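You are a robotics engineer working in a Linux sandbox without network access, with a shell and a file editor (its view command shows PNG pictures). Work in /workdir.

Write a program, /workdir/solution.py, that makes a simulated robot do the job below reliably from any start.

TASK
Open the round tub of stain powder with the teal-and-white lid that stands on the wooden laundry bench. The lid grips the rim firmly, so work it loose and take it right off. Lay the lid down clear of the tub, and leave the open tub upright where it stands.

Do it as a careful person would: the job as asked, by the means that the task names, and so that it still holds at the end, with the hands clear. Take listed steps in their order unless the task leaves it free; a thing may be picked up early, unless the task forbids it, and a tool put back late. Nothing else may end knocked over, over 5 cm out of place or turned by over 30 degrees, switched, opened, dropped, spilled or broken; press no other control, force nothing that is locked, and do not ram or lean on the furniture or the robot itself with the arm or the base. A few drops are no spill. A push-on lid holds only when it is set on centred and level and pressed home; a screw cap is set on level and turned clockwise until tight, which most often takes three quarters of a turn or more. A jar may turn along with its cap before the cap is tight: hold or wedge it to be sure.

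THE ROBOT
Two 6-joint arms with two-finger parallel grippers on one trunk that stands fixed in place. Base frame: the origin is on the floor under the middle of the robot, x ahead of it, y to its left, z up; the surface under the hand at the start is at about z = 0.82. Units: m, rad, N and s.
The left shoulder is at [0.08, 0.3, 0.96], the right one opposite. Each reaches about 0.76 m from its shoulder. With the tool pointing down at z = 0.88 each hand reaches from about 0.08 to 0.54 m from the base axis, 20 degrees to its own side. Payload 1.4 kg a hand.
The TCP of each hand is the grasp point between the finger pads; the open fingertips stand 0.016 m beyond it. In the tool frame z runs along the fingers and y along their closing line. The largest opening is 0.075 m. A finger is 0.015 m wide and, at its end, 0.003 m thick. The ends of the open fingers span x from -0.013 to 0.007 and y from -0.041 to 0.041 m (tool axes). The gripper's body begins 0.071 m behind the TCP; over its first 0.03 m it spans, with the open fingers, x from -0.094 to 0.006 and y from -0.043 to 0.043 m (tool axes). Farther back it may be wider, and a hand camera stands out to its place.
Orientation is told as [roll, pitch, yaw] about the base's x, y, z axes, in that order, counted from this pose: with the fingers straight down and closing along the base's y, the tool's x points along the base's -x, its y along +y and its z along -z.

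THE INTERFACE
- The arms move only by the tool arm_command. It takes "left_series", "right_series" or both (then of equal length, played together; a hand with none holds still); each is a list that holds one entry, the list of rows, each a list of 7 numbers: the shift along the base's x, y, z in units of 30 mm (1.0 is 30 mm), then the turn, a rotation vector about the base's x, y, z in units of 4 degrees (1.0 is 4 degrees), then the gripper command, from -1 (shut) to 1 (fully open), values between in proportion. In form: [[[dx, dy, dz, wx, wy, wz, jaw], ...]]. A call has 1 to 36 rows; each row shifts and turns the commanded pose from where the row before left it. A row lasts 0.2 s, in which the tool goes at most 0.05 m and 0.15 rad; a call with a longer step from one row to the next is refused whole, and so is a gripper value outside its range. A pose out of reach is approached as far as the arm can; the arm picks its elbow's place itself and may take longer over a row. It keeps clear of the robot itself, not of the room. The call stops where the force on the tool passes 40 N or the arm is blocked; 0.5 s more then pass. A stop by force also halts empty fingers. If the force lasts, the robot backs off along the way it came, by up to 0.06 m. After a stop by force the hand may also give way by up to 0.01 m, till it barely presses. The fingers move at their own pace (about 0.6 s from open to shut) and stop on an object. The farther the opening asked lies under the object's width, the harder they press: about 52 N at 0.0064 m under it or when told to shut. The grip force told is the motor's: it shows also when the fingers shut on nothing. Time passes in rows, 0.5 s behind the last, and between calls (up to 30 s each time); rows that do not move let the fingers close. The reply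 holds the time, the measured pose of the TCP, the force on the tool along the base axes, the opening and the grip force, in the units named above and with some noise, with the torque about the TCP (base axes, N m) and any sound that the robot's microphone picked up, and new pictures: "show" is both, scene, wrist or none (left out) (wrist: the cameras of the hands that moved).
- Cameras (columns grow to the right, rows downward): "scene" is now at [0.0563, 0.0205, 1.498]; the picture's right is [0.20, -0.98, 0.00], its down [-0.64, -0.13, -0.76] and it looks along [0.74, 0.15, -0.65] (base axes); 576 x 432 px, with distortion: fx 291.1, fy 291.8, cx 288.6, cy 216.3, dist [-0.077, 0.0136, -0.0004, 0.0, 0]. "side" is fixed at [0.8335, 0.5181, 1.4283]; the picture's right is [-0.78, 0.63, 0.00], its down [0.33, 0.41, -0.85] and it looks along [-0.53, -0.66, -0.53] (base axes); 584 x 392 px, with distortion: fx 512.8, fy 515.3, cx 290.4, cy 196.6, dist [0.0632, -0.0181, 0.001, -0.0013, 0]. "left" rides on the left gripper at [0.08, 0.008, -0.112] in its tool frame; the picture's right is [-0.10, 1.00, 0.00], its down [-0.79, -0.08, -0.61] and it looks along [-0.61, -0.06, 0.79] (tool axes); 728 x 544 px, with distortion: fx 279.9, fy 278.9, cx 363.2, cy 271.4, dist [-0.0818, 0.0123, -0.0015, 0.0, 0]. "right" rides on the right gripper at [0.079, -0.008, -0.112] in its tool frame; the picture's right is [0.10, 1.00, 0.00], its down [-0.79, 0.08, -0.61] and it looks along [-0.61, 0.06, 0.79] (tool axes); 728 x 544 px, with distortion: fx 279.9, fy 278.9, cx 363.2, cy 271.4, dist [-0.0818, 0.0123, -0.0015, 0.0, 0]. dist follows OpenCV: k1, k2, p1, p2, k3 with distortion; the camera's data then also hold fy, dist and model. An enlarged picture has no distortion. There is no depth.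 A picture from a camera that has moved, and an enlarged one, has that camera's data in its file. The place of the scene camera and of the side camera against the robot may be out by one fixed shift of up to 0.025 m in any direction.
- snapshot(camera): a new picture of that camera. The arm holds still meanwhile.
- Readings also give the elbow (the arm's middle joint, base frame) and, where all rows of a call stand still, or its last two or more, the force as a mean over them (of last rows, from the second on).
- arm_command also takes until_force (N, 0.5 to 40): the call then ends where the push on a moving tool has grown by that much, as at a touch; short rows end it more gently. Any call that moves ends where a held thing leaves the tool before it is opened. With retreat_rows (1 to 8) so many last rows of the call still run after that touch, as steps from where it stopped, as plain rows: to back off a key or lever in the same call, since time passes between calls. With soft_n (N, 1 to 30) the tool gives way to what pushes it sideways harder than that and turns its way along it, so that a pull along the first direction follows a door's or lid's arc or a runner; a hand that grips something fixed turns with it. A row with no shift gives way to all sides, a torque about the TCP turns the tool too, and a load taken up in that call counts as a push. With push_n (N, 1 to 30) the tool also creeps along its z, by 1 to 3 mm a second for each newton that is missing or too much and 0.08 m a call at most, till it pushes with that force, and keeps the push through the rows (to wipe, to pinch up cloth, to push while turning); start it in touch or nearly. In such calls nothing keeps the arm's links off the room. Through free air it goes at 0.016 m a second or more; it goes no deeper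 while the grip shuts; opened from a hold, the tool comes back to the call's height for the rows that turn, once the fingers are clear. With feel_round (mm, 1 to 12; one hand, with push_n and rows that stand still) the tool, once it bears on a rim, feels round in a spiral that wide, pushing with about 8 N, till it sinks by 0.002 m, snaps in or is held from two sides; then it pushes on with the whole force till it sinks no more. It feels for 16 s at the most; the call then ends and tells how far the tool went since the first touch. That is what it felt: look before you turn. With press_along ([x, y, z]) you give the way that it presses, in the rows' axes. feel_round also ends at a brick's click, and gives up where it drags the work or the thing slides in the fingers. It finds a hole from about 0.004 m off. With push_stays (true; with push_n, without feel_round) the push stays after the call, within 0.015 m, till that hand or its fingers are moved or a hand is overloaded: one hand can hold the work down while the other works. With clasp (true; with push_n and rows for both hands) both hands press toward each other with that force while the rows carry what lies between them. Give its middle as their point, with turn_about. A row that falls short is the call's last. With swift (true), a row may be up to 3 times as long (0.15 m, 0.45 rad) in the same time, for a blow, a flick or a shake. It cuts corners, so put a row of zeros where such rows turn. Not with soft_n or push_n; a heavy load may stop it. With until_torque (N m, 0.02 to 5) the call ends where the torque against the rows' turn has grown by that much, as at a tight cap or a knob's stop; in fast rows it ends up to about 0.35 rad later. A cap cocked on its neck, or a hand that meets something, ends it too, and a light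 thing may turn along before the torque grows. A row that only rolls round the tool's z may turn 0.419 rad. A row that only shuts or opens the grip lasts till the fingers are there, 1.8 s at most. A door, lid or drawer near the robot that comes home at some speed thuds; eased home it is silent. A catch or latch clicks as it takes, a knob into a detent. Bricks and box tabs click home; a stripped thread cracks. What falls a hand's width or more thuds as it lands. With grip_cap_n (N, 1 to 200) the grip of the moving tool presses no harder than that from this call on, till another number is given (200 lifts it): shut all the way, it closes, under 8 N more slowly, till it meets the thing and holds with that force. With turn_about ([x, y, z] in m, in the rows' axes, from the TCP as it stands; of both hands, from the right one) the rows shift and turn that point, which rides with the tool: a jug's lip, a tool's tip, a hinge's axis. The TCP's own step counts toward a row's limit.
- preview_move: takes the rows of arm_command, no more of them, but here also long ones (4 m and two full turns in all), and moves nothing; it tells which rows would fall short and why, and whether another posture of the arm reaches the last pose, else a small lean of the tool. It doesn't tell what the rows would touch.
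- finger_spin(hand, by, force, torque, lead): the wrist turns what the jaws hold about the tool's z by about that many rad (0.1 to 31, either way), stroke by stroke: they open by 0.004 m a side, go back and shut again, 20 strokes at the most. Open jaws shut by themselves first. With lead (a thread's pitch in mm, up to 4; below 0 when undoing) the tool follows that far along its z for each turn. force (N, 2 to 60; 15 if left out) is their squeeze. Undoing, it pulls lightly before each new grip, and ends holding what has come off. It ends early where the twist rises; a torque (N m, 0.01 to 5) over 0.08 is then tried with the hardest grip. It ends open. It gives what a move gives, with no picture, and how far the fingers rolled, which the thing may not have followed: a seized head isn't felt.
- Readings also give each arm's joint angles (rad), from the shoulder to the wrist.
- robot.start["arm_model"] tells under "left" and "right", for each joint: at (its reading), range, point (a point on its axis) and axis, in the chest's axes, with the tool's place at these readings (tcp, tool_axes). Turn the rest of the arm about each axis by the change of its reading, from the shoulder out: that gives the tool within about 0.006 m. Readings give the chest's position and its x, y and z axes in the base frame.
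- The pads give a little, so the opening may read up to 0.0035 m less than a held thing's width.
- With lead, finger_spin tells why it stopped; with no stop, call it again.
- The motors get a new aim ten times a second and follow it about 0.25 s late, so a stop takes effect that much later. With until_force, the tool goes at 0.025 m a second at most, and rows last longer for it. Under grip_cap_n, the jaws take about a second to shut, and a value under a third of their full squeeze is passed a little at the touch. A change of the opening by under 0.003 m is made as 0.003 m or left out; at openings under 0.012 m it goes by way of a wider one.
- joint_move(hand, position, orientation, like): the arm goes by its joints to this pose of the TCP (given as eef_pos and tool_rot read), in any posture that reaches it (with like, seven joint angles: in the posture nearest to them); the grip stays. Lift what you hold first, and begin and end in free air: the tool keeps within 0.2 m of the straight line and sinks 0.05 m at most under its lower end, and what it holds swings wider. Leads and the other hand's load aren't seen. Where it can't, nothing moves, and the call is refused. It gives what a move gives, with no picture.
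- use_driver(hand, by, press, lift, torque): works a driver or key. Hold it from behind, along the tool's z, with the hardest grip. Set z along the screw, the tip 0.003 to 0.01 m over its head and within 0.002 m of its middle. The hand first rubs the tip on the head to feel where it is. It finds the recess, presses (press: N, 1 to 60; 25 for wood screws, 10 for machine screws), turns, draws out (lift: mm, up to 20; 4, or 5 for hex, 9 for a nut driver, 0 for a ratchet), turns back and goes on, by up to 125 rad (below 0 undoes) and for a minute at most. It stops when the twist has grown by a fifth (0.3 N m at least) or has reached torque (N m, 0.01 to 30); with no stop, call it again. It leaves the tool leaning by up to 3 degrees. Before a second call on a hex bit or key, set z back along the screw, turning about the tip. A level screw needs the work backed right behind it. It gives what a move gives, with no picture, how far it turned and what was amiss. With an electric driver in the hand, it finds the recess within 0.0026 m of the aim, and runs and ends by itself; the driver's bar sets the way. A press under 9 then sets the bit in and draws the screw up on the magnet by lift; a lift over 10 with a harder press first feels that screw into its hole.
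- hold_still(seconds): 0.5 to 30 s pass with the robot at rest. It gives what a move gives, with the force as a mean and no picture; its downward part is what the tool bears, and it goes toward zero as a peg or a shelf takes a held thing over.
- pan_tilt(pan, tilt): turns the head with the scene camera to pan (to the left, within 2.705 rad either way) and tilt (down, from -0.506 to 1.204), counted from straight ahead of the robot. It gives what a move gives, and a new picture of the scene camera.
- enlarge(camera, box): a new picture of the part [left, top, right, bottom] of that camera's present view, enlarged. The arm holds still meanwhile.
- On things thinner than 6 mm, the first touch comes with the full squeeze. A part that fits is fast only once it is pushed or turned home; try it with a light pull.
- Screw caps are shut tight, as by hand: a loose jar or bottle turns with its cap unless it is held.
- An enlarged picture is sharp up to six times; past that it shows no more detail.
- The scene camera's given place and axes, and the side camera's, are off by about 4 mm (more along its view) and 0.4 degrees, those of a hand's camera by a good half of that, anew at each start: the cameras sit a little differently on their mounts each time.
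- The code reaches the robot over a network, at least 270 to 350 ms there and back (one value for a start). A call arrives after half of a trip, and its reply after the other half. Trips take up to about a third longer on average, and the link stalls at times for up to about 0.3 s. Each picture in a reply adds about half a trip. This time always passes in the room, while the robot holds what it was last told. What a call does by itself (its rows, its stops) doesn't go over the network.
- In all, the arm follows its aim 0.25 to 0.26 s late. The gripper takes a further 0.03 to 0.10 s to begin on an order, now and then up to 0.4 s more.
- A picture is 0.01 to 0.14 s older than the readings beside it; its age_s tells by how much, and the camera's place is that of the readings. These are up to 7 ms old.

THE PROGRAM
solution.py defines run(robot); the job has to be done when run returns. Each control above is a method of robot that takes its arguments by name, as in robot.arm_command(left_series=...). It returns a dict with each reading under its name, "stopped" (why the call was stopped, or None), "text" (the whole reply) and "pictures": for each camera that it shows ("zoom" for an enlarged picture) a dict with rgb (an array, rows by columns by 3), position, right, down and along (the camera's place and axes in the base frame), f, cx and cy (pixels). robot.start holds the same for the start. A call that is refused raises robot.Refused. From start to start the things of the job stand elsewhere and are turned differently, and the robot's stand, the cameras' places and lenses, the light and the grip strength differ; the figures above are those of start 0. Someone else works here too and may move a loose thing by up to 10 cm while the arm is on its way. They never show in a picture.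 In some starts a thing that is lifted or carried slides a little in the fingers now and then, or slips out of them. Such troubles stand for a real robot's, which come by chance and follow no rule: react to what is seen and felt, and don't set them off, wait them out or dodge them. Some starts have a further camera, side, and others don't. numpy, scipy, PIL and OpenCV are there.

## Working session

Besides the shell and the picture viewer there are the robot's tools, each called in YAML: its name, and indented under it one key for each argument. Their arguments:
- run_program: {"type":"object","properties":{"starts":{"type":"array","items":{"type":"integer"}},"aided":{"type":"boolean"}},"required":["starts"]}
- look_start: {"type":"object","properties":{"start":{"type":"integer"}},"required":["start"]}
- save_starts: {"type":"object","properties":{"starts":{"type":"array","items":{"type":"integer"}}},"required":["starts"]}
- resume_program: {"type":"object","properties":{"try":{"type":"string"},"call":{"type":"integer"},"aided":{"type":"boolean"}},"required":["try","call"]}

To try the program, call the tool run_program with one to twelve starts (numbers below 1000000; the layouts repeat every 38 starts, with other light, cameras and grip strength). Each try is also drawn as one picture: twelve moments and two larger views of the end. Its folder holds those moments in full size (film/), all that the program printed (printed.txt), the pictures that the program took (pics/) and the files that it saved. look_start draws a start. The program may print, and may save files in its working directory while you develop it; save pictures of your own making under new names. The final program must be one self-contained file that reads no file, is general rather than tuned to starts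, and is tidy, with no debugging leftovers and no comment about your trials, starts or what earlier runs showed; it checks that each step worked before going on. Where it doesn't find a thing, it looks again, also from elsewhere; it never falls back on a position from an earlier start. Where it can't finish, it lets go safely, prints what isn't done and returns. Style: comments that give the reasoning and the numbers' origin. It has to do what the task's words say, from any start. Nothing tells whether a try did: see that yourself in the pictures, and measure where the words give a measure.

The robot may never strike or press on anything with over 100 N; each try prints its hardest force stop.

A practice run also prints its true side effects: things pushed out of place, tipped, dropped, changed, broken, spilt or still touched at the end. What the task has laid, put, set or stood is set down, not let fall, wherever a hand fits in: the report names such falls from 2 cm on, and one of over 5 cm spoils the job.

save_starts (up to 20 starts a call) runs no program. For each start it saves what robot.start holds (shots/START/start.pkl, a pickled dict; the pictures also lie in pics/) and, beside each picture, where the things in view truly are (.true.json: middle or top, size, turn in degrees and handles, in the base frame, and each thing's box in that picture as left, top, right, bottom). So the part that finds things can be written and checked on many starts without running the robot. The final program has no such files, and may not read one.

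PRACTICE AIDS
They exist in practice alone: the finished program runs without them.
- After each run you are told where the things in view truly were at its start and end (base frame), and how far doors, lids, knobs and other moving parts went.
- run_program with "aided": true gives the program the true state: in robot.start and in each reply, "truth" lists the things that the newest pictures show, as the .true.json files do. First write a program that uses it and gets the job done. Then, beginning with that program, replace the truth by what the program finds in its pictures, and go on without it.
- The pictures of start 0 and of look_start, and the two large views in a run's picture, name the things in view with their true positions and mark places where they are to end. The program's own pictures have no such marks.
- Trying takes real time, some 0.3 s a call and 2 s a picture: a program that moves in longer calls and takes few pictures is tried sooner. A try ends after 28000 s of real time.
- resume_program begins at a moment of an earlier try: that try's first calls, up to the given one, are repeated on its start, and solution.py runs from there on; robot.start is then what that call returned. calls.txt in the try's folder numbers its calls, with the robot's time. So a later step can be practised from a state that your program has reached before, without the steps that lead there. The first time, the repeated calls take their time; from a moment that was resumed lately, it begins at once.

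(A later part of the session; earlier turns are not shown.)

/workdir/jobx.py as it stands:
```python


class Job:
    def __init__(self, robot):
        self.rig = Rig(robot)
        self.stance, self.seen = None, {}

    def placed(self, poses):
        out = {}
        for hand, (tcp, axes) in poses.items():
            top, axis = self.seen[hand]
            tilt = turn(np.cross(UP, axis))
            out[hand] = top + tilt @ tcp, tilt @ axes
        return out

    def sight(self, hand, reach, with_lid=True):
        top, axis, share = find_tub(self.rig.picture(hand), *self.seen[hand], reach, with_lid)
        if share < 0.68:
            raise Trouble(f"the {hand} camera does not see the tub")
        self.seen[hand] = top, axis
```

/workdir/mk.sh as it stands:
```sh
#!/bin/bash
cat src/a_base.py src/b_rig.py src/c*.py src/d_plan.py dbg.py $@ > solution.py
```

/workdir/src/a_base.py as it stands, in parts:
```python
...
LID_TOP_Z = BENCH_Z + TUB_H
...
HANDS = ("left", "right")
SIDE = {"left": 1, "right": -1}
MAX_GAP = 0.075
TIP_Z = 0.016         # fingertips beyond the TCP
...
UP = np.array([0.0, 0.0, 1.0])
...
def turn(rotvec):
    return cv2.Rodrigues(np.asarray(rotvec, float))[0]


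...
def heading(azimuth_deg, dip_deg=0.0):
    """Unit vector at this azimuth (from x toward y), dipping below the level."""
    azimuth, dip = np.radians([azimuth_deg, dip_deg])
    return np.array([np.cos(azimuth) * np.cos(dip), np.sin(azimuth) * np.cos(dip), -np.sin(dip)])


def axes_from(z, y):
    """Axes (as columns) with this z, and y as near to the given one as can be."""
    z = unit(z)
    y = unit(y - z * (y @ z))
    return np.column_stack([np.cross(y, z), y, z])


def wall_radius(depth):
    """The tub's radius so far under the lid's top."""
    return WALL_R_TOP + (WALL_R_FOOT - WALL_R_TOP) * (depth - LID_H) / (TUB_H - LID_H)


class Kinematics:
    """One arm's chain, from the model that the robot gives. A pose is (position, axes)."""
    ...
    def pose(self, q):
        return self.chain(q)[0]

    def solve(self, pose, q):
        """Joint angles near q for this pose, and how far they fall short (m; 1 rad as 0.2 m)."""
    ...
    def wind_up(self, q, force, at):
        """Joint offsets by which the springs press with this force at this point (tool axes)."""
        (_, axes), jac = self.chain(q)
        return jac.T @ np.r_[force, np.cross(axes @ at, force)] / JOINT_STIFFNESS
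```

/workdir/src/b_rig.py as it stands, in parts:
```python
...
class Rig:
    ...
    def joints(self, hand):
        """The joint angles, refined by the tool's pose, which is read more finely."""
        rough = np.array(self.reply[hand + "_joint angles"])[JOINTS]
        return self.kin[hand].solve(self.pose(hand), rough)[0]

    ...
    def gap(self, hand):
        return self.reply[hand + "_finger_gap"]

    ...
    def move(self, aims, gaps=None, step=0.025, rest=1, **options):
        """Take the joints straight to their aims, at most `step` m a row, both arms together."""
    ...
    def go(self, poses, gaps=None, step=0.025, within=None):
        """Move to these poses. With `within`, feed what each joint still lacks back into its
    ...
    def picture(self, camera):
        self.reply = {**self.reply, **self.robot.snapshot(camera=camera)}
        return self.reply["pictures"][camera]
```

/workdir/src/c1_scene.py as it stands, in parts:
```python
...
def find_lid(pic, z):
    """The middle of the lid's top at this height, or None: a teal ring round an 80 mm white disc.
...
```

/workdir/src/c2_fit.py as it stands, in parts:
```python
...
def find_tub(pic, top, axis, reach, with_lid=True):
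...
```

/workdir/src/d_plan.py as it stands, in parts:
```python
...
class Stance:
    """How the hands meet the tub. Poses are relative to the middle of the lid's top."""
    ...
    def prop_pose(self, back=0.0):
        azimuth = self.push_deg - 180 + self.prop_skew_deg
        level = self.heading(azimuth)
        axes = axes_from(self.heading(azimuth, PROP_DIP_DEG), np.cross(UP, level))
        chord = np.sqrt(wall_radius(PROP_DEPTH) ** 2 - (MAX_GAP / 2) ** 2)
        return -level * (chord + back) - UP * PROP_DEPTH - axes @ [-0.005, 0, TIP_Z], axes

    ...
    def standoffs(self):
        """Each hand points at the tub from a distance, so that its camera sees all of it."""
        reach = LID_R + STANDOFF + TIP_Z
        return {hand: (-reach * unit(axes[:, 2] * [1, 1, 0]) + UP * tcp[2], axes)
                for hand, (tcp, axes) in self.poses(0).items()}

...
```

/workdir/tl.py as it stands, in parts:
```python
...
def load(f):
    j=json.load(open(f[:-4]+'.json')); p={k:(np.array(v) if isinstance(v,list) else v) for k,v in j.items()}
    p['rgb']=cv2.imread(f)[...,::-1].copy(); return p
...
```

```bash
cd /workdir && cat > e12.py <<'EOF'
HEAD, DIP, DEPTH, GAP, PROP_HEAD = 68, 12, 0.021, 0.075, -72
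TIP_X = 0.004


def vee(sense, head, dip, depth, gap, back=0.0):
    level = heading(sense * head)
    axes = axes_from(heading(sense * head, dip), np.cross(UP, level))
    chord = np.sqrt(wall_radius(depth) ** 2 - (gap / 2) ** 2)
    return -level * (chord + back) - UP * depth - axes @ [TIP_X, 0, TIP_Z], axes


def vtips(job, hand, tag='', with_lid=True):
    rig = job.rig
    top, axis, q = find_tub(rig.picture(hand), *job.seen[hand], 0.02, with_lid)
    p, R = rig.pose(hand); g = rig.gap(hand); o = []
    for s in (-1, 1):
        d = p + R @ [TIP_X, -s * SIDE[hand] * g / 2, TIP_Z] - top
        depth = -d @ axis
        o.append(f"({depth*1e3:.1f},{(np.linalg.norm(d + depth * axis) - wall_radius(depth))*1e3:.1f})")
    print(f"   {tag} {hand} q{q:.2f} top{np.round(top,4)} tilt{np.round(np.degrees(axis[:2]),1)} far/near(depth,clear) {' '.join(o)} dip {np.degrees(np.arcsin(-R[:,2]@axis)):.1f}")


def short(rig, tag, hands):
    r = rig.reply
    o = ' '.join(f"{t['name'][-3:]} {t['centre']} y{t['yaw']:.0f} t{t['tilt']}" for t in r.get('truth') or [] if t['name'] in ('lid', 'stain powder tub'))
    print(tag, *[f"{h[0]} F{r[h+'_contact_force']} M{r[h+'_wrist_torque']} gap{r[h+'_finger_gap']}" for h in hands], o, rig.heard)


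def run(robot):
    job = Job(robot); rig = job.rig
    top = find_lid(robot.start["pictures"]["scene"], LID_TOP_Z)
    P = "right" if top[1] >= 0 else "left"; B = HANDS[1 - HANDS.index(P)]; sense = -SIDE[P]
    def poses(back):
        return {P: vee(sense, HEAD, DIP, DEPTH, GAP, back), B: vee(sense, PROP_HEAD, 15, 0.026, MAX_GAP, back)}
    rig.go({h: (rig.pose(h)[0] + [0.02, 0, 0.07], rig.pose(h)[1]) for h in HANDS})
    so = poses(0.09)
    rig.move({h: rig.solve(h, (top + so[h][0] + 0.12 * UP, so[h][1]), np.array([0.1 * -SIDE[h], 0.4, 2.1, -0.6, 1.57 + 0.8 * SIDE[h] * -1 * -1 * -1, 0])) for h in HANDS}, {P: GAP})
    rig.go({h: (top + so[h][0] + 0.005 * UP, so[h][1]) for h in HANDS})
    for h in HANDS:
        job.seen[h] = top, UP
        job.sight(h, 0.045)
    rig.go(job.placed(poses(0.025)), step=0.015)
    for h in HANDS: job.sight(h, 0.02)
    rig.go(job.placed(poses(0.008)), step=0.008, within=0.002)
    for h in HANDS: job.sight(h, 0.02)
    placed = job.placed(poses(0))
    hold = {h: rig.solve(h, pose) for h, pose in placed.items()}
    print(P, np.round(top, 3), np.round(hold[P], 2), np.round(hold[B], 2))
    rig.move({h: rig.aim[h] + hold[h] - rig.joints(h) for h in HANDS}, step=0.004)
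    phi = np.degrees(np.arcsin(GAP / 2 / wall_radius(DEPTH)))
    n_far, n_near = heading(sense * (HEAD + phi)), heading(sense * (HEAD - phi))
    a_far, a_near = np.array([TIP_X, -sense * GAP / 2, TIP_Z]), np.array([TIP_X, sense * GAP / 2, TIP_Z])
    def press(far, near, rise=0.0, F=0.0, **kw):
        tcp, axes = placed[P]
        roll = turn(heading(sense * HEAD) * sense * rise / GAP)
        q = rig.solve(P, (tcp + axes @ a_far - roll @ axes @ a_far, roll @ axes), hold[P])
        k = rig.kin
        push = far * n_far + near * n_near
        aims = {P: q + k[P].wind_up(q, far * n_far - F * UP, a_far) + k[P].wind_up(q, near * n_near + F * UP, a_near),
                B: hold[B] + k[B].wind_up(hold[B], -push - 0.2 * np.linalg.norm(push) * UP, np.array([TIP_X, 0, TIP_Z]))}
        rig.move(aims, step=0.008, **kw)
    press(6, 6, rest=2); short(rig, 'seat', [P, B]); vtips(job, P)
    press(14, 5); short(rig, 'mid', [P, B])
    press(24, 5, rest=2); short(rig, 'full', [P, B]); vtips(job, P)
    for rise, F in ((0.009, 3), (0.009, 7), (0.009, 11), (0.009, 15), (0.009, 19), (0.009, 23), (0.009, 27)):
        press(24, 5, rise, F, rest=2); short(rig, f'F{F}', [P]); vtips(job, P, '', 'pop' not in rig.heard)
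        if 'pop' in rig.heard: break
    robot.enlarge(camera=P, box=[200,120,530,367])
    press(6, 2); press(0, 0)
    rig.go(job.placed(poses(0.025)), step=0.015)
    rig.picture('scene'); short(rig, 'end', [P])
EOF
python3 - <<'EOF'
import pickle, numpy as np
exec(open('/workdir/src/a_base.py').read())
s = pickle.load(open('/workdir/shots/0/start.pkl','rb'))
for h in HANDS:
    k=Kinematics(s,h); print(h,k.low,k.high,np.round(k.axes,2).tolist())
    z=heading(-SIDE[h]*68,12); ax=axes_from(z,np.cross(UP,heading(-SIDE[h]*68)))
    print(np.round(ax,2), k.solve((np.array([0.5,SIDE[h]*0.05,0.93]),ax),np.array([0.1,0.4,2.1,-0.6,0.8,-0.3])))
EOF
```

```text
left [-2.58309 -1.53589  0.03491 -1.53589  0.03491 -2.05949] [3.01942 2.05949 3.05433 1.53589 3.10669 2.05949] [[0.0, 0.0, -1.0], [0.0, 1.0, 0.0], [0.0, 1.0, 0.0], [0.0, 1.0, 0.0], [1.0, -0.0, 0.0], [-0.0, 0.01, 1.0]]
[[-0.08  0.93  0.37]
 [ 0.19  0.37 -0.91]
 [-0.98 -0.   -0.21]] (array([ 0.27417653,  0.45769075,  2.06602611, -0.61839127,  0.68604966,
       -0.26268214]), np.float64(2.124810038372764e-06))
right [-2.58309 -1.53589  0.03491 -1.53589  0.03491 -2.05949] [3.01942 2.05949 3.05433 1.53589 3.10669 2.05949] [[0.0, 0.0, 1.0], [0.0, 1.0, 0.0], [0.0, 1.0, 0.0], [0.0, 1.0, 0.0], [-1.0, 0.0, -0.01], [0.01, 0.01, -1.0]]
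[[-0.08 -0.93  0.37]
 [-0.19  0.37  0.91]
 [-0.98  0.   -0.21]] (array([ 0.27432867,  0.45687322,  2.06695482, -0.61874561,  0.68602772,
       -0.26268899]), np.float64(2.1367717851959294e-06))
```

```bash
cd /workdir && sed -i 's/^TIP_X = 0.004/TIP_X = -0.004/; s/np.array(\[0.1 \* -SIDE\[h\], 0.4, 2.1, -0.6, 1.57 + 0.8 \* SIDE\[h\] \* -1 \* -1 \* -1, 0\])/PROP_POSTURE/' e12.py && sed -i 's/HEAD, DIP, DEPTH, GAP, PROP_HEAD = 68, 12, 0.021, 0.075, -72/HEAD, DIP, DEPTH, GAP, PROP_HEAD = 68, 10, 0.024, 0.075, -72/' e12.py && sed -i 's/(0.009, /(0.010, /g' e12.py && ./mk.sh jobx.py e12.py && grep -n "PROP_POSTURE" solution.py
```

```text
405:PROP_POSTURE = np.array([0.1, 0.4, 2.1, -0.6, 0.8, -0.3])
416:        self.postures = {self.prier: PRY_POSTURE, self.prop: PROP_POSTURE}
557:    rig.move({h: rig.solve(h, (top + so[h][0] + 0.12 * UP, so[h][1]), PROP_POSTURE) for h in HANDS}, {P: GAP})
```

run_program:
  starts: [0,4]
  aided: true

```text
start 0: the program ran to its end; ended at 59 s after 37 calls; force stops 0; side effects: none; picture: runs/020_start0/film.png
truly, at the start (base frame, m): stain powder tub middle [0.527, 0.076, 0.883], turned -170.0 degrees; lid middle [0.527, 0.076, 0.944], turned -170.0 degrees; rack light button middle [0.691, -0.372, 0.836], slid to -0.0 (shut 0.0, open 0.002); rack down button middle [0.716, -0.37, 0.836], slid to -0.0 (shut 0.0, open 0.002); drying rack remote middle [0.732, -0.377, 0.827], turned -85.0 degrees; plastic hanger middle [0.762, 0.438, 0.823], turned -89.0 degrees; rack stop button middle [0.741, -0.368, 0.836], slid to -0.0 (shut 0.0, open 0.002); fan swing button middle [0.718, -0.453, 0.836], slid to -0.0 (shut 0.0, open 0.002); fan remote middle [0.733, -0.462, 0.827], turned -94.0 degrees;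 rack up button middle [0.766, -0.366, 0.836], slid to -0.0 (shut 0.0, open 0.002); fan speed button middle [0.743, -0.455, 0.836], slid to -0.0 (shut 0.0, open 0.002); sponge middle [0.674, -0.562, 0.836]
truly, at the end (base frame, m): stain powder tub middle [0.525, 0.076, 0.883], turned -171.0 degrees; lid middle [0.525, 0.076, 0.944], turned -171.0 degrees; plastic hanger middle [0.762, 0.438, 0.823], turned -89.0 degrees; hand towel middle [0.859, 0.062, 0.823], its own corners [[0.648, 0.211, 0.824], [0.658, -0.09, 0.823], [1.061, -0.08, 0.824], [1.05, 0.221, 0.824]], 100% lying open; rack light button middle [0.691, -0.372, 0.836], slid to -0.0 (shut 0.0, open 0.002); rack down button middle [0.716, -0.37, 0.836], slid to -0.0 (shut 0.0, open 0.002)
truly, parts that move: rack light button slides from 0 (shut) to 2 (open) mm: -0 at the start, -0 to -0 on the way, -0 at the end; rack down button slides from 0 (shut) to 2 (open) mm: -0 at the start, -0 to -0 on the way, -0 at the end; rack stop button slides from 0 (shut) to 2 (open) mm: -0 at the start, -0 to -0 on the way, -0 at the end; fan swing button slides from 0 (shut) to 2 (open) mm: -0 at the start, -0 to -0 on the way, -0 at the end; rack up button slides from 0 (shut) to 2 (open) mm: -0 at the start, -0 to -0 on the way, -0 at the end; fan speed button slides from 0 (shut) to 2 (open) mm: -0 at the start, -0 to -0 on the way, -0 at the end
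F[1.0, 6.4, 1.4] M[-0.06, -0.13, 0.24] gap0.075 tub [0.528, 0.077, 0.883] y-170 t0 lid [0.528, 0.077, 0.944] y-170 t0 
    right q0.81 top[0.5149 0.0861 0.97  ] tilt[-5.4 -1.3] far/near(depth,clear) (24.1,2.0) (23.8,2.6) dip 10.2
mid r F[2.1, -11.4, -1.1] M[0.06, 0.03, -0.36] gap0.075 l F[0.9, 11.5, 1.5] M[-0.07, -0.06, 0.18] gap0.075 tub [0.528, 0.077, 0.883] y-170 t0 lid [0.528, 0.077, 0.944] y-170 t0 
full r F[2.4, -21.3, 0.1] M[0.01, 0.06, -1.0] gap0.0751 l F[-5.5, 20.0, 3.0] M[0.01, -0.14, 0.14] gap0.0751 tub [0.528, 0.077, 0.883] y-170 t0 lid [0.528, 0.077, 0.944] y-170 t0 
    right q0.80 top[0.5077 0.0941 0.9719] tilt[-5.  -2.1] far/near(depth,clear) (24.5,1.7) (24.3,2.7) dip 10.3
F3 r F[-1.1, -22.3, 0.9] M[-0.17, -0.37, -0.95] gap0.075 tub [0.528, 0.077, 0.883] y-171 t0 lid [0.529, 0.077, 0.944] y-171 t0 
    right q0.81 top[0.5086 0.0943 0.9715] tilt[-4.7 -2. ] far/near(depth,clear) (28.1,1.7) (18.8,3.5) dip 11.0
F7 r F[1.9, -20.9, 0.1] M[-0.11, -0.52, -0.9] gap0.075 tub [0.528, 0.077, 0.883] y-171 t0 lid [0.528, 0.077, 0.944] y-171 t0 
    right q0.79 top[0.508  0.094  0.9715] tilt[-4.7 -2.3] far/near(depth,clear) (30.2,1.6) (18.6,3.5) dip 11.3
F11 r F[5.4, -19.0, -1.3] M[-0.13, -0.49, -0.92] gap0.075 tub [0.528, 0.077, 0.883] y-171 t0 lid [0.528, 0.077, 0.944] y-171 t0 
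    right q0.86 top[0.5076 0.0945 0.9714] tilt[-4.8 -2.1] far/near(depth,clear) (32.0,1.7) (18.4,4.0) dip 11.5
F15 r F[5.0, -19.3, -0.1] M[-0.14, -0.48, -0.94] gap0.075 tub [0.528, 0.077, 0.883] y-171 t0 lid [0.528, 0.077, 0.944] y-171 t0 
    right q0.83 top[0.5075 0.0936 0.9712] tilt[-4.8 -2.6] far/near(depth,clear) (33.9,1.4) (18.0,3.9) dip 12.4
F19 r F[7.4, -18.0, 1.2] M[-0.23, -0.37, -0.84] gap0.0751 tub [0.528, 0.077, 0.883] y-171 t0 lid [0.528, 0.077, 0.944] y-171 t0 
    right q0.86 top[0.5072 0.0943 0.971 ] tilt[-4.7 -2.4] far/near(depth,clear) (35.8,1.9) (17.2,4.4) dip 12.3
F23 r F[6.6, -19.2, 0.5] M[-0.28, -0.52, -0.89] gap0.0751 tub [0.528, 0.077, 0.883] y-171 t0 lid [0.528, 0.077, 0.944] y-171 t0 
    right q0.86 top[0.5072 0.0942 0.9706] tilt[-4.6 -2.4] far/near(depth,clear) (36.5,1.8) (16.8,4.8) dip 12.4
F27 r F[6.1, -19.6, 2.9] M[-0.48, -0.29, -0.98] gap0.0751 tub [0.524, 0.075, 0.883] y-172 t1 lid [0.524, 0.074, 0.945] y-172 t1 
    right q0.83 top[0.5025 0.0911 0.9716] tilt[-4.7 -3.6] far/near(depth,clear) (48.1,2.1) (24.3,4.9) dip 15.7
end r F[3.2, 1.9, -1.5] M[-0.01, 0.13, -0.03] gap0.075 tub [0.525, 0.076, 0.883] y-171 t0 lid [0.525, 0.076, 0.944] y-171 t0

start 4: the program ran to its end; ended at 48 s after 27 calls; force stops 0; side effects: none; picture: runs/020_start4/film.png
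truly, at the start (base frame, m): stain powder tub middle [0.584, -0.132, 0.883], turned -111.0 degrees; lid middle [0.584, -0.132, 0.944], turned -111.0 degrees; drying rack remote middle [0.715, -0.424, 0.827], turned -91.0 degrees; fan swing button middle [0.693, -0.498, 0.836], slid to -0.0 (shut 0.0, open 0.002); fan remote middle [0.707, -0.508, 0.827], turned -100.0 degrees; fan speed button middle [0.718, -0.502, 0.836], slid to -0.0 (shut 0.0, open 0.002); sponge middle [0.638, -0.602, 0.836]; plastic hanger middle [0.827, 0.384, 0.823], turned -95.0 degrees; fan remote power button middle [0.742, -0.507, 0.836], slid to -0.0 (shut 0.0, open 0.002)
truly, at the end (base frame, m): stain powder tub middle [0.588, -0.132, 0.883], turned -118.0 degrees; lid middle [0.588, -0.133, 0.945], turned -119.0 degrees; drying rack remote middle [0.715, -0.424, 0.827], turned -91.0 degrees; sock middle [0.854, -0.318, 0.825], its own corners (two of the hem, then the upper outer ends) [[0.724, -0.176, 0.829], [0.784, -0.374, 0.822], [1.027, -0.42, 0.823], [1.034, -0.339, 0.825]], the middle of its top edge [0.809, -0.293, 0.822], 100% lying open; fan remote middle [0.707, -0.508, 0.827], turned -100.0 degrees; hand towel middle [0.886, 0.0, 0.823], its own corners [[0.69, 0.17, 0.824], [0.671, -0.131, 0.823], [1.072, -0.162, 0.824], [1.092, 0.139, 0.824]], 100% lying open; sponge middle [0.638, -0.602, 0.836]
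truly, parts that move: fan swing button slides from 0 (shut) to 2 (open) mm: -0 at the start, -0 to -0 on the way, -0 at the end; fan speed button slides from 0 (shut) to 2 (open) mm: -0 at the start, -0 to -0 on the way, -0 at the end; fan remote power button slides from 0 (shut) to 2 (open) mm: -0 at the start, -0 to -0 on the way, -0 at the end; peg jaw turns from 0 (shut) to 16 (open) degrees: -0 at the start, -0 to -0 on the way, -0 at the end; peg jaw turns from 0 (shut) to 16 (open) degrees: -0 at the start, -0 to -0 on the way, -0 at the end
left [ 0.606 -0.13   0.949] [ 0.49  0.87  1.42 -0.45  0.88 -0.12] [-0.05  0.71  1.5   0.21  0.34 -0.7 ]
seat l F[-3.6, 7.5, 0.3] M[-0.08, -0.06, 0.05] gap0.075 r F[1.8, -6.5, 1.0] M[0.03, -0.18, -0.19] gap0.075 tub [0.587, -0.132, 0.883] y-116 t0 lid [0.587, -0.132, 0.944] y-116 t0 
    left q0.81 top[ 0.5898 -0.1367  0.9412] tilt[ 3.8 -0.4] far/near(depth,clear) (24.5,4.9) (24.7,-2.7) dip 10.2
mid l F[-0.6, 14.4, 0.0] M[-0.03, 0.06, 0.5] gap0.075 r F[-3.7, -10.6, 0.7] M[0.16, -0.06, -0.14] gap0.075 tub [0.587, -0.132, 0.883] y-116 t0 lid [0.587, -0.132, 0.944] y-116 t0 
full l F[0.8, 23.4, 0.6] M[-0.02, 0.01, 0.81] gap0.0751 r F[-4.9, -22.0, 3.8] M[-0.13, -0.24, -0.23] gap0.0751 tub [0.587, -0.132, 0.883] y-116 t0 lid [0.587, -0.132, 0.944] y-116 t0 
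    left q0.81 top[ 0.5811 -0.1431  0.9432] tilt[ 4.  -0.1] far/near(depth,clear) (24.4,5.2) (24.4,-2.4) dip 10.4
F3 l F[1.1, 24.3, 1.0] M[0.14, -0.23, 0.75] gap0.0751 tub [0.588, -0.133, 0.884] y-117 t2 lid [0.59, -0.134, 0.948] y-117 t3 heard: pop
    left q0.71 top[ 0.5839 -0.1448  0.9446] tilt[ 5.5 -1.2] far/near(depth,clear) (25.2,4.4) (18.6,-2.2) dip 9.1
end l F[4.4, -2.8, -0.6] M[0.03, 0.1, 0.03] gap0.075 tub [0.588, -0.132, 0.883] y-118 t0 lid [0.588, -0.133, 0.945] y-119 t0 heard: pop
```

```bash
cd /workdir && cat > e13.py <<'EOF'
# skew, dip, roll(0 = closing line upright, 90 = level), gap, x of contact
CONF = [((0, -5, 0, 0.004, 0), (7, 14, 27)), ((40, 10, 90, 0.075, -0.004), (7, 14, 27)), ((20, 10, 90, 0.075, -0.004), (14, 27))]
PUSH, PSKEW = 75, 32


def run(robot):
    job = Job(robot); rig = job.rig
    top = find_lid(robot.start["pictures"]["scene"], LID_TOP_Z)
    st = job.stance = Stance('right', PUSH, PSKEW)
    P, B = st.prier, st.prop
    def pose(skew, dip, roll, gap, x, back):
        z = st.heading(st.push_deg - skew, dip)
        axes = axes_from(z, UP) @ turn([0, 0, -np.radians(roll)])
        at = np.array([x, -gap / 2, TIP_Z])
        return (-st.push * (wall_radius(0.03) + back) - UP * 0.03 - axes @ at, axes), at
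    rig.go({h: (rig.pose(h)[0] + [0.02, 0, 0.07], rig.pose(h)[1]) for h in HANDS})
    so = st.standoffs(); so[P] = pose(0, 3, 0, 0.012, 0, 0.07)[0]
    rig.move({h: rig.solve(h, (top + so[h][0] + 0.12 * UP, so[h][1]), st.postures[h]) for h in HANDS}, {P: 0.004})
    rig.go({h: (top + so[h][0] + 0.012 * UP, so[h][1]) for h in HANDS})
    for h in HANDS:
        job.seen[h] = top, UP
        job.sight(h, 0.045)
    rig.go(job.placed({B: st.prop_pose(0.02)}), step=0.015)
    for c, Ns in CONF:
      for N in Ns:
        gap = c[3]
        rig.go(job.placed({P: pose(*c, 0.03)[0]}), {P: gap}, step=0.015)
        for h in HANDS:
            try: job.sight(h, 0.03)
            except Trouble as e: print(e)
        rig.go(job.placed({P: pose(*c, 0.003)[0], B: st.prop_pose(0.003)}), step=0.008, within=0.003)
        (pp, at) = pose(*c, 0)
        hold = {h: rig.solve(h, p) for h, p in job.placed({P: pp, B: st.prop_pose(0)}).items()}
        def press(N, D):
            rig.move({P: hold[P] + rig.kin[P].wind_up(hold[P], N * st.push - D * UP, at),
                      B: hold[B] + rig.kin[B].wind_up(hold[B], -N * (st.push + 0.15 * UP), np.array([0, 0, TIP_Z]))}, step=0.01, rest=3)
        press(N / 2, 0); press(N, 0)
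        p, R = rig.pose(P); nrm = job.seen[P][0] - (p + R @ at); F = np.array(rig.reply[P + '_contact_force'])
        print('CONF', c, N, F, 'normal az %.0f force az %.0f' % (np.degrees(np.arctan2(nrm[1], nrm[0])), np.degrees(np.arctan2(-F[1], -F[0]))), np.round(hold[P], 2))
        z0 = (p + R @ at)[2]; o = []
        for D in np.arange(2, 22, 2):
            press(N, D)
            p, R = rig.pose(P); dz = (p + R @ at)[2] - z0
            o.append(f"D{D} {dz*1e3:.1f} F{rig.reply[P + '_contact_force'][2]}")
            if dz < -0.012 - D * 0.0004: break
        print('    ', ' | '.join(o), rig.reply[P + '_contact_force'])
        press(N / 2, 0); press(0, 0)
        tcp, axes = rig.pose(P)
        rig.go({P: (tcp - 0.015 * st.push, axes)})
EOF
./mk.sh jobx.py e13.py
```

```text
(no output)
```

run_program:
  starts: [22]

```text
start 22: the program crashed; ended at 179 s after 95 calls; force stops 0; side effects: stain tub is still touched; picture: runs/021_start22/film.png
truly, at the start (base frame, m): stain powder tub middle [0.618, 0.001, 0.883], turned -15.0 degrees; drying rack remote middle [0.717, -0.438, 0.827], turned -92.0 degrees; lid middle [0.618, 0.001, 0.944], turned -15.0 degrees; fan remote middle [0.709, -0.522, 0.827], turned -101.0 degrees; sponge middle [0.639, -0.616, 0.836]; plastic hanger middle [0.837, 0.369, 0.823], turned -96.0 degrees
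truly, at the end (base frame, m): stain powder tub middle [0.629, 0.0, 0.883], turned -18.0 degrees; lid middle [0.629, 0.0, 0.944], turned -18.0 degrees; hand towel middle [0.892, -0.015, 0.823], its own corners [[0.698, 0.156, 0.824], [0.675, -0.144, 0.823], [1.077, -0.179, 0.824], [1.099, 0.121, 0.824]], 100% lying open; plastic hanger middle [0.837, 0.369, 0.823], turned -96.0 degrees; sock middle [0.857, -0.334, 0.825], its own corners (two of the hem, then the upper outer ends) [[0.728, -0.19, 0.829], [0.786, -0.389, 0.822], [1.029, -0.436, 0.823], [1.037, -0.356, 0.825]], the middle of its top edge [0.812, -0.308, 0.822], 100% lying open; drying rack remote middle [0.717, -0.438, 0.827], turned -92.0 degrees
CONF (0, -5, 0, 0.004, 0) 7 [ 1.9 -6.8 -1.8] normal az 75 force az 106 [ 0.12  1.29  1.12 -1.03  0.39  1.76]
     D2 -0.5 F2.0 | D4 -1.7 F3.3 | D6 -7.2 F6.3 | D8 -16.3 F6.3 [-4.2, -6.6, 6.3]
CONF (0, -5, 0, 0.004, 0) 14 [ -1.8 -12.1  -0.4] normal az 72 force az 82 [ 0.11  1.3   1.11 -1.05  0.38  1.77]
     D2 -0.5 F3.6 | D4 -0.9 F4.0 | D6 -1.6 F7.9 | D8 -4.3 F6.4 | D10 -11.2 F7.6 | D12 -24.9 F8.1 [-1.9, -11.0, 8.1]
CONF (0, -5, 0, 0.004, 0) 27 [ -5.5 -23.7   0.1] normal az 70 force az 77 [ 0.11  1.29  1.12 -1.05  0.38  1.77]
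     D2 -0.5 F1.7 | D4 -1.0 F3.7 | D6 -1.7 F7.7 | D8 -2.1 F8.6 | D10 -2.7 F9.4 | D12 -3.2 F11.5 | D14 -4.4 F13.6 | D16 -7.7 F13.5 | D18 -25.7 F13.5 [-3.8, -23.0, 13.5]
CONF (40, 10, 90, 0.075, -0.004) 7 [-0.5 -5.7  0.1] normal az 71 force az 85 [ 0.46  0.64  1.9  -0.77  1.43 -0.04]
     D2 -1.2 F1.2 | D4 -2.1 F4.2 | D6 -17.0 F4.5 [-1.1, -5.5, 4.5]
CONF (40, 10, 90, 0.075, -0.004) 14 [ -2.7 -12.7   0.2] normal az 70 force az 78 [ 0.45  0.64  1.9  -0.76  1.42 -0.04]
     D2 -0.9 F1.1 | D4 -2.0 F4.3 | D6 -2.7 F5.3 | D8 -7.3 F8.0 | D10 -33.4 F8.7 [-4.4, -12.7, 8.7]
Traceback (most recent call last):
  File "solution.py", line 557, in run
    press(N / 2, 0); press(N, 0)
                     ~~~~~^^^^^^
  File "solution.py", line 555, in press
    rig.move({P: hold[P] + rig.kin[P].wind_up(hold[P], N * st.push - D * UP, at),
    ~~~~~~~~^^^^^^^^^^^^^^^^^^^^^^^^^^^^^^^^^^^^^^^^^^^^^^^^^^^^^^^^^^^^^^^^^^^^^
  File "solution.py", line 171, in move
    raise Stopped(self.reply["stopped"])
<run_path>.Stopped: stopped in row 7 (left hand): the arm was blocked (hand on something outside); the commanded pose is now the measured one
```

```bash
cd /workdir && cat > r2.py <<'EOF'
import pickle, numpy as np
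exec(open('src/a_base.py').read())
np.set_printoptions(precision=2,suppress=True,linewidth=220)
s = pickle.load(open('shots/0/start.pkl','rb'))
K=Kinematics(s,'right')
def prier(top,push,roll,m4):
    q=np.array([0.3,0.8,1.8,-1.0,0.6,1.4*roll])
    best=None
    for dip in range(20,-6,-1):
        z=heading(push,dip); axes=axes_from(z,roll*UP)
        tcp=top-heading(push)*0.051-UP*0.02-z*TIP_Z
        q2,miss=K.solve((tcp,axes),q)
        if miss<1e-3 and q2[3]>K.low[3]+m4 and q2[4]>0.12: best=dip,q2; q=q2
    return best
for m4 in (0.13,):
  for x in (0.38,0.43,0.47,0.52,0.57,0.63,0.70):
    for y in (-0.15,-0.07,0,0.07,0.15):
        o=[]
        for push in (60,70,80,85,90,95,100,110):
            b=prier(np.array([x,y,LID_TOP_Z]),push,1,m4)
            o.append(f'{push}:{b[0]:3d} {b[1][2]:3.1f} {b[1][4]:4.2f}' if b else f'{push}:{" --":12s}')
        print(f'{x:.2f} {y:5.2f}',*o,sep='|')
print('prop: for each dip, widest heading (elbow, j4, j5)')
for x in (0.38,0.43,0.52,0.57,0.63,0.70):
    for y in (-0.15,0,0.15):
        o=[]
        for dip in (15,25,35):
            q=np.array([0.1,0.4,2.1,-0.6,0.8,-0.3]); b=None
            for h in range(40,125,5):
                axes=axes_from(heading(h,dip),np.cross(UP,heading(h)))
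                tcp=np.array([x,y,LID_TOP_Z])-heading(h)*0.035-UP*0.028-axes[:,2]*TIP_Z
                q2,miss=K.solve((tcp,axes),q)
                if miss<1e-3 and abs(q2[3])<1.4 and q2[2]>0.6: b=h,q2; q=q2
            o.append(f'dip{dip}: {b[0]:3d} {b[1][2:5]}' if b else '--')
        print(f'{x:.2f} {y:5.2f}',*o,sep=' | ')
EOF
python3 r2.py
```

```text
0.38 -0.15|60:  3 2.8 0.23|70:  6 2.4 0.12|80:  5 1.8 0.12|85:  9 1.7 0.22|90: 14 1.6 0.32|95: 20 1.5 0.43|100: --         |110: --         
0.38 -0.07|60:  6 2.8 0.56|70:  3 2.6 0.34|80:  1 2.5 0.15|85:  6 2.2 0.13|90:  7 1.9 0.12|95:  6 1.5 0.13|100: 11 1.4 0.24|110: --         
0.38  0.00|60:  7 2.7 0.84|70:  4 2.6 0.58|80:  2 2.4 0.37|85:  1 2.3 0.27|90:  0 2.2 0.18|95:  5 2.1 0.13|100:  7 1.7 0.12|110: 14 1.1 0.27
0.38  0.07|60:  6 2.6 1.07|70:  4 2.5 0.80|80:  1 2.3 0.56|85:  0 2.3 0.46|90:  0 2.2 0.36|95: -1 2.1 0.27|100: -1 2.0 0.18|110:  7 1.3 0.12
0.38  0.15|60:  3 2.4 1.28|70:  1 2.3 1.00|80: -1 2.2 0.76|85: -2 2.1 0.64|90: -3 2.0 0.54|95: -4 1.9 0.44|100: -4 1.8 0.35|110: -3 1.5 0.17
0.43 -0.15|60:  2 2.6 0.28|70:  4 2.3 0.12|80:  7 1.6 0.13|85:  9 1.4 0.20|90: 17 1.3 0.35|95: --         |100: --         |110: --         
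0.43 -0.07|60:  4 2.6 0.55|70:  2 2.4 0.34|80:  0 2.2 0.15|85:  6 2.0 0.13|90:  7 1.6 0.12|95:  7 1.2 0.15|100: 17 1.1 0.33|110: --         
0.43  0.00|60:  4 2.6 0.78|70:  2 2.4 0.55|80:  0 2.2 0.34|85: -1 2.1 0.25|90: -1 2.0 0.16|95:  6 1.7 0.13|100:  7 1.3 0.12|110: --         
0.43  0.07|60:  3 2.4 0.99|70:  1 2.3 0.74|80: -1 2.1 0.52|85: -2 2.0 0.42|90: -2 1.9 0.32|95: -2 1.8 0.23|100: -2 1.7 0.14|110:  8 0.5 0.14
0.43  0.15|60:  0 2.3 1.18|70: -2 2.1 0.93|80: -4 1.9 0.70|85: -5 1.8 0.59|90: -5 1.7 0.49|95: -5 1.6 0.39|100: -5 1.5 0.30|110: -3 1.1 0.13
0.47 -0.15|60:  1 2.4 0.30|70:  0 2.2 0.13|80:  7 1.4 0.13|85: 10 1.2 0.20|90: --         |95: --         |100: --         |110: --         
0.47 -0.07|60:  2 2.4 0.54|70:  0 2.2 0.34|80:  0 2.0 0.16|85:  6 1.8 0.13|90:  7 1.3 0.12|95: 11 0.9 0.21|100: --         |110: --         
0.47  0.00|60:  2 2.4 0.75|70:  0 2.2 0.52|80: -2 2.0 0.33|85: -2 1.9 0.24|90: -1 1.8 0.15|95:  6 1.5 0.12|100:  7 0.8 0.12|110: --         
0.47  0.07|60:  1 2.3 0.94|70: -2 2.1 0.70|80: -3 1.9 0.49|85: -4 1.8 0.39|90: -4 1.7 0.30|95: -3 1.6 0.21|100: -2 1.4 0.12|110: --         
0.47  0.15|60: -3 2.1 1.12|70: -5 1.9 0.88|80: -5 1.8 0.66|85: -5 1.6 0.55|90: -5 1.5 0.45|95: -5 1.4 0.36|100: -5 1.2 0.27|110:  5 0.4 0.12
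0.52 -0.15|60:  0 2.2 0.33|70: -1 2.0 0.15|80:  7 1.2 0.12|85: 15 0.8 0.27|90: --         |95: --         |100: --         |110: --         
0.52 -0.07|60:  0 2.2 0.54|70: -2 2.0 0.34|80: -2 1.8 0.16|85:  6 1.5 0.13|90:  7 0.9 0.12|95: --         |100: --         |110: --         
0.52  0.00|60: -1 2.2 0.72|70: -3 2.0 0.51|80: -4 1.7 0.32|85: -3 1.6 0.22|90: -3 1.4 0.14|95:  7 0.9 0.13|100: --         |110: --         
0.52  0.07|60: -3 2.1 0.89|70: -5 1.9 0.67|80: -5 1.6 0.46|85: -5 1.5 0.37|90: -5 1.4 0.28|95: -5 1.2 0.20|100: 11 0.2 0.21|110: --         
0.52  0.15|60: -5 1.9 1.06|70: -5 1.7 0.83|80: -5 1.5 0.61|85: -5 1.3 0.51|90: -5 1.2 0.42|95: -5 1.0 0.33|100: 10 0.1 0.29|110: --         
0.57 -0.15|60: -3 1.9 0.36|70: -2 1.7 0.18|80:  7 0.7 0.12|85: --         |90: --         |95: --         |100: --         |110: --         
0.57 -0.07|60: -4 1.9 0.54|70: -4 1.7 0.35|80: -3 1.4 0.17|85:  6 1.1 0.13|90: --         |95: --         |100: --         |110: --         
0.57  0.00|60: -5 1.9 0.70|70: -5 1.7 0.50|80: -5 1.4 0.31|85: -5 1.2 0.22|90: 16 0.1 0.31|95: --         |100: --         |110: --         
0.57  0.07|60: -5 1.8 0.85|70: -5 1.6 0.64|80: -5 1.3 0.44|85: -5 1.2 0.34|90: -5 0.9 0.26|95:  7 0.1 0.20|100: --         |110: --         
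0.57  0.15|60: -5 1.6 1.01|70: -5 1.4 0.78|80: -5 1.1 0.57|85: -5 0.9 0.48|90: -5 0.6 0.38|95: --         |100: --         |110: --         
0.63 -0.15|60: -5 1.5 0.38|70: -5 1.2 0.21|80: --         |85: --         |90: --         |95: --         |100: --         |110: --         
0.63 -0.07|60: -5 1.6 0.54|70: -5 1.3 0.35|80: 13 0.1 0.28|85: --         |90: --         |95: --         |100: --         |110: --         
0.63  0.00|60: -5 1.6 0.68|70: -5 1.3 0.48|80: 18 0.1 0.43|85: -5 0.4 0.21|90: --         |95: --         |100: --         |110: --         
0.63  0.07|60: -5 1.5 0.82|70: -5 1.2 0.61|80: 16 0.1 0.49|85: -2 0.2 0.31|90: --         |95: --         |100: --         |110: --         
0.63  0.15|60: -5 1.3 0.96|70: -5 1.0 0.74|80:  2 0.2 0.53|85: --         |90: --         |95: --         |100: --         |110: --         
0.70 -0.15|60: -5 1.0 0.40|70: -2 0.2 0.21|80: --         |85: --         |90: --         |95: --         |100: --         |110: --         
0.70 -0.07|60: -5 1.1 0.54|70: -5 0.4 0.35|80: --         |85: --         |90: --         |95: --         |100: --         |110: --         
0.70  0.00|60: -5 1.0 0.66|70: -5 0.2 0.47|80: --         |85: --         |90: --         |95: --         |100: --         |110: --         
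0.70  0.07|60: -5 0.9 0.78|70: --         |80: --         |85: --         |90: --         |95: --         |100: --         |110: --         
0.70  0.15|60:  8 0.0 0.92|70: --         |80: --         |85: --         |90: --         |95: --         |100: --         |110: --         
prop: for each dip, widest heading (elbow, j4, j5)
0.38 -0.15 | dip15:  85 [2.   1.07 0.27] | dip25:  95 [1.76 1.32 0.47] | dip35: 100 [1.68 1.32 0.64]
0.38  0.00 | dip15: 110 [1.48 1.24 0.27] | dip25: 115 [1.33 1.35 0.45] | dip35: 115 [1.34 1.25 0.61]
0.38  0.15 | dip15: 120 [0.96 1.   0.27] | dip25: 120 [0.84 1.13 0.45] | dip35: 120 [0.68 1.26 0.62]
0.43 -0.15 | dip15:  90 [1.59 1.39 0.29] | dip25:  95 [1.49 1.39 0.47] | dip35:  95 [1.52 1.26 0.62]
0.43  0.00 | dip15: 105 [1.36 1.09 0.26] | dip25: 110 [1.13 1.33 0.44] | dip35: 110 [1.13 1.27 0.61]
0.43  0.15 | dip15: 115 [0.78 0.95 0.28] | dip25: 110 [0.94 0.83 0.49] | dip35: 110 [0.68 1.09 0.66]
0.52 -0.15 | dip15:  85 [1.27 1.17 0.26] | dip25:  90 [1.03 1.39 0.44] | dip35:  90 [1.04 1.33 0.61]
0.52  0.00 | dip15: 100 [0.85 1.16 0.26] | dip25: 100 [0.76 1.23 0.44] | dip35: 100 [0.61 1.34 0.62]
0.52  0.15 | dip15: 100 [0.86 0.39 0.39] | dip25:  95 [0.81 0.59 0.6 ] | dip35:  90 [0.65 0.79 0.81]
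0.57 -0.15 | dip15:  85 [0.83 1.33 0.26] | dip25:  85 [0.82 1.3  0.44] | dip35:  85 [0.74 1.34 0.61]
0.57  0.00 | dip15:  95 [0.66 0.99 0.28] | dip25:  90 [0.84 0.87 0.49] | dip35:  85 [0.86 0.89 0.7 ]
0.57  0.15 | dip15:  90 [0.84 0.18 0.52] | dip25:  85 [0.71 0.47 0.71] | dip35:  75 [0.67 0.61 0.98]
0.63 -0.15 | dip15:  75 [1.07 0.56 0.32] | dip25:  75 [0.82 0.91 0.48] | dip35:  70 [0.85 0.91 0.69]
0.63  0.00 | dip15:  85 [0.74 0.5  0.37] | dip25:  80 [0.69 0.68 0.58] | dip35:  70 [0.81 0.66 0.85]
0.63  0.15 | dip15:  75 [0.8  0.02 0.76] | dip25:  65 [0.76 0.24 1.02] | dip35:  40 [0.61 0.47 1.54]
0.70 -0.15 | dip15:  65 [0.93 0.22 0.46] | dip25:  60 [0.85 0.48 0.66] | dip35:  55 [0.64 0.73 0.86]
0.70  0.00 | dip15:  70 [0.68 0.18 0.6 ] | dip25:  60 [0.74 0.33 0.87] | dip35:  45 [0.69 0.49 1.21]
0.70  0.15 | dip15:  50 [ 0.65 -0.03  1.24] | -- | --
```

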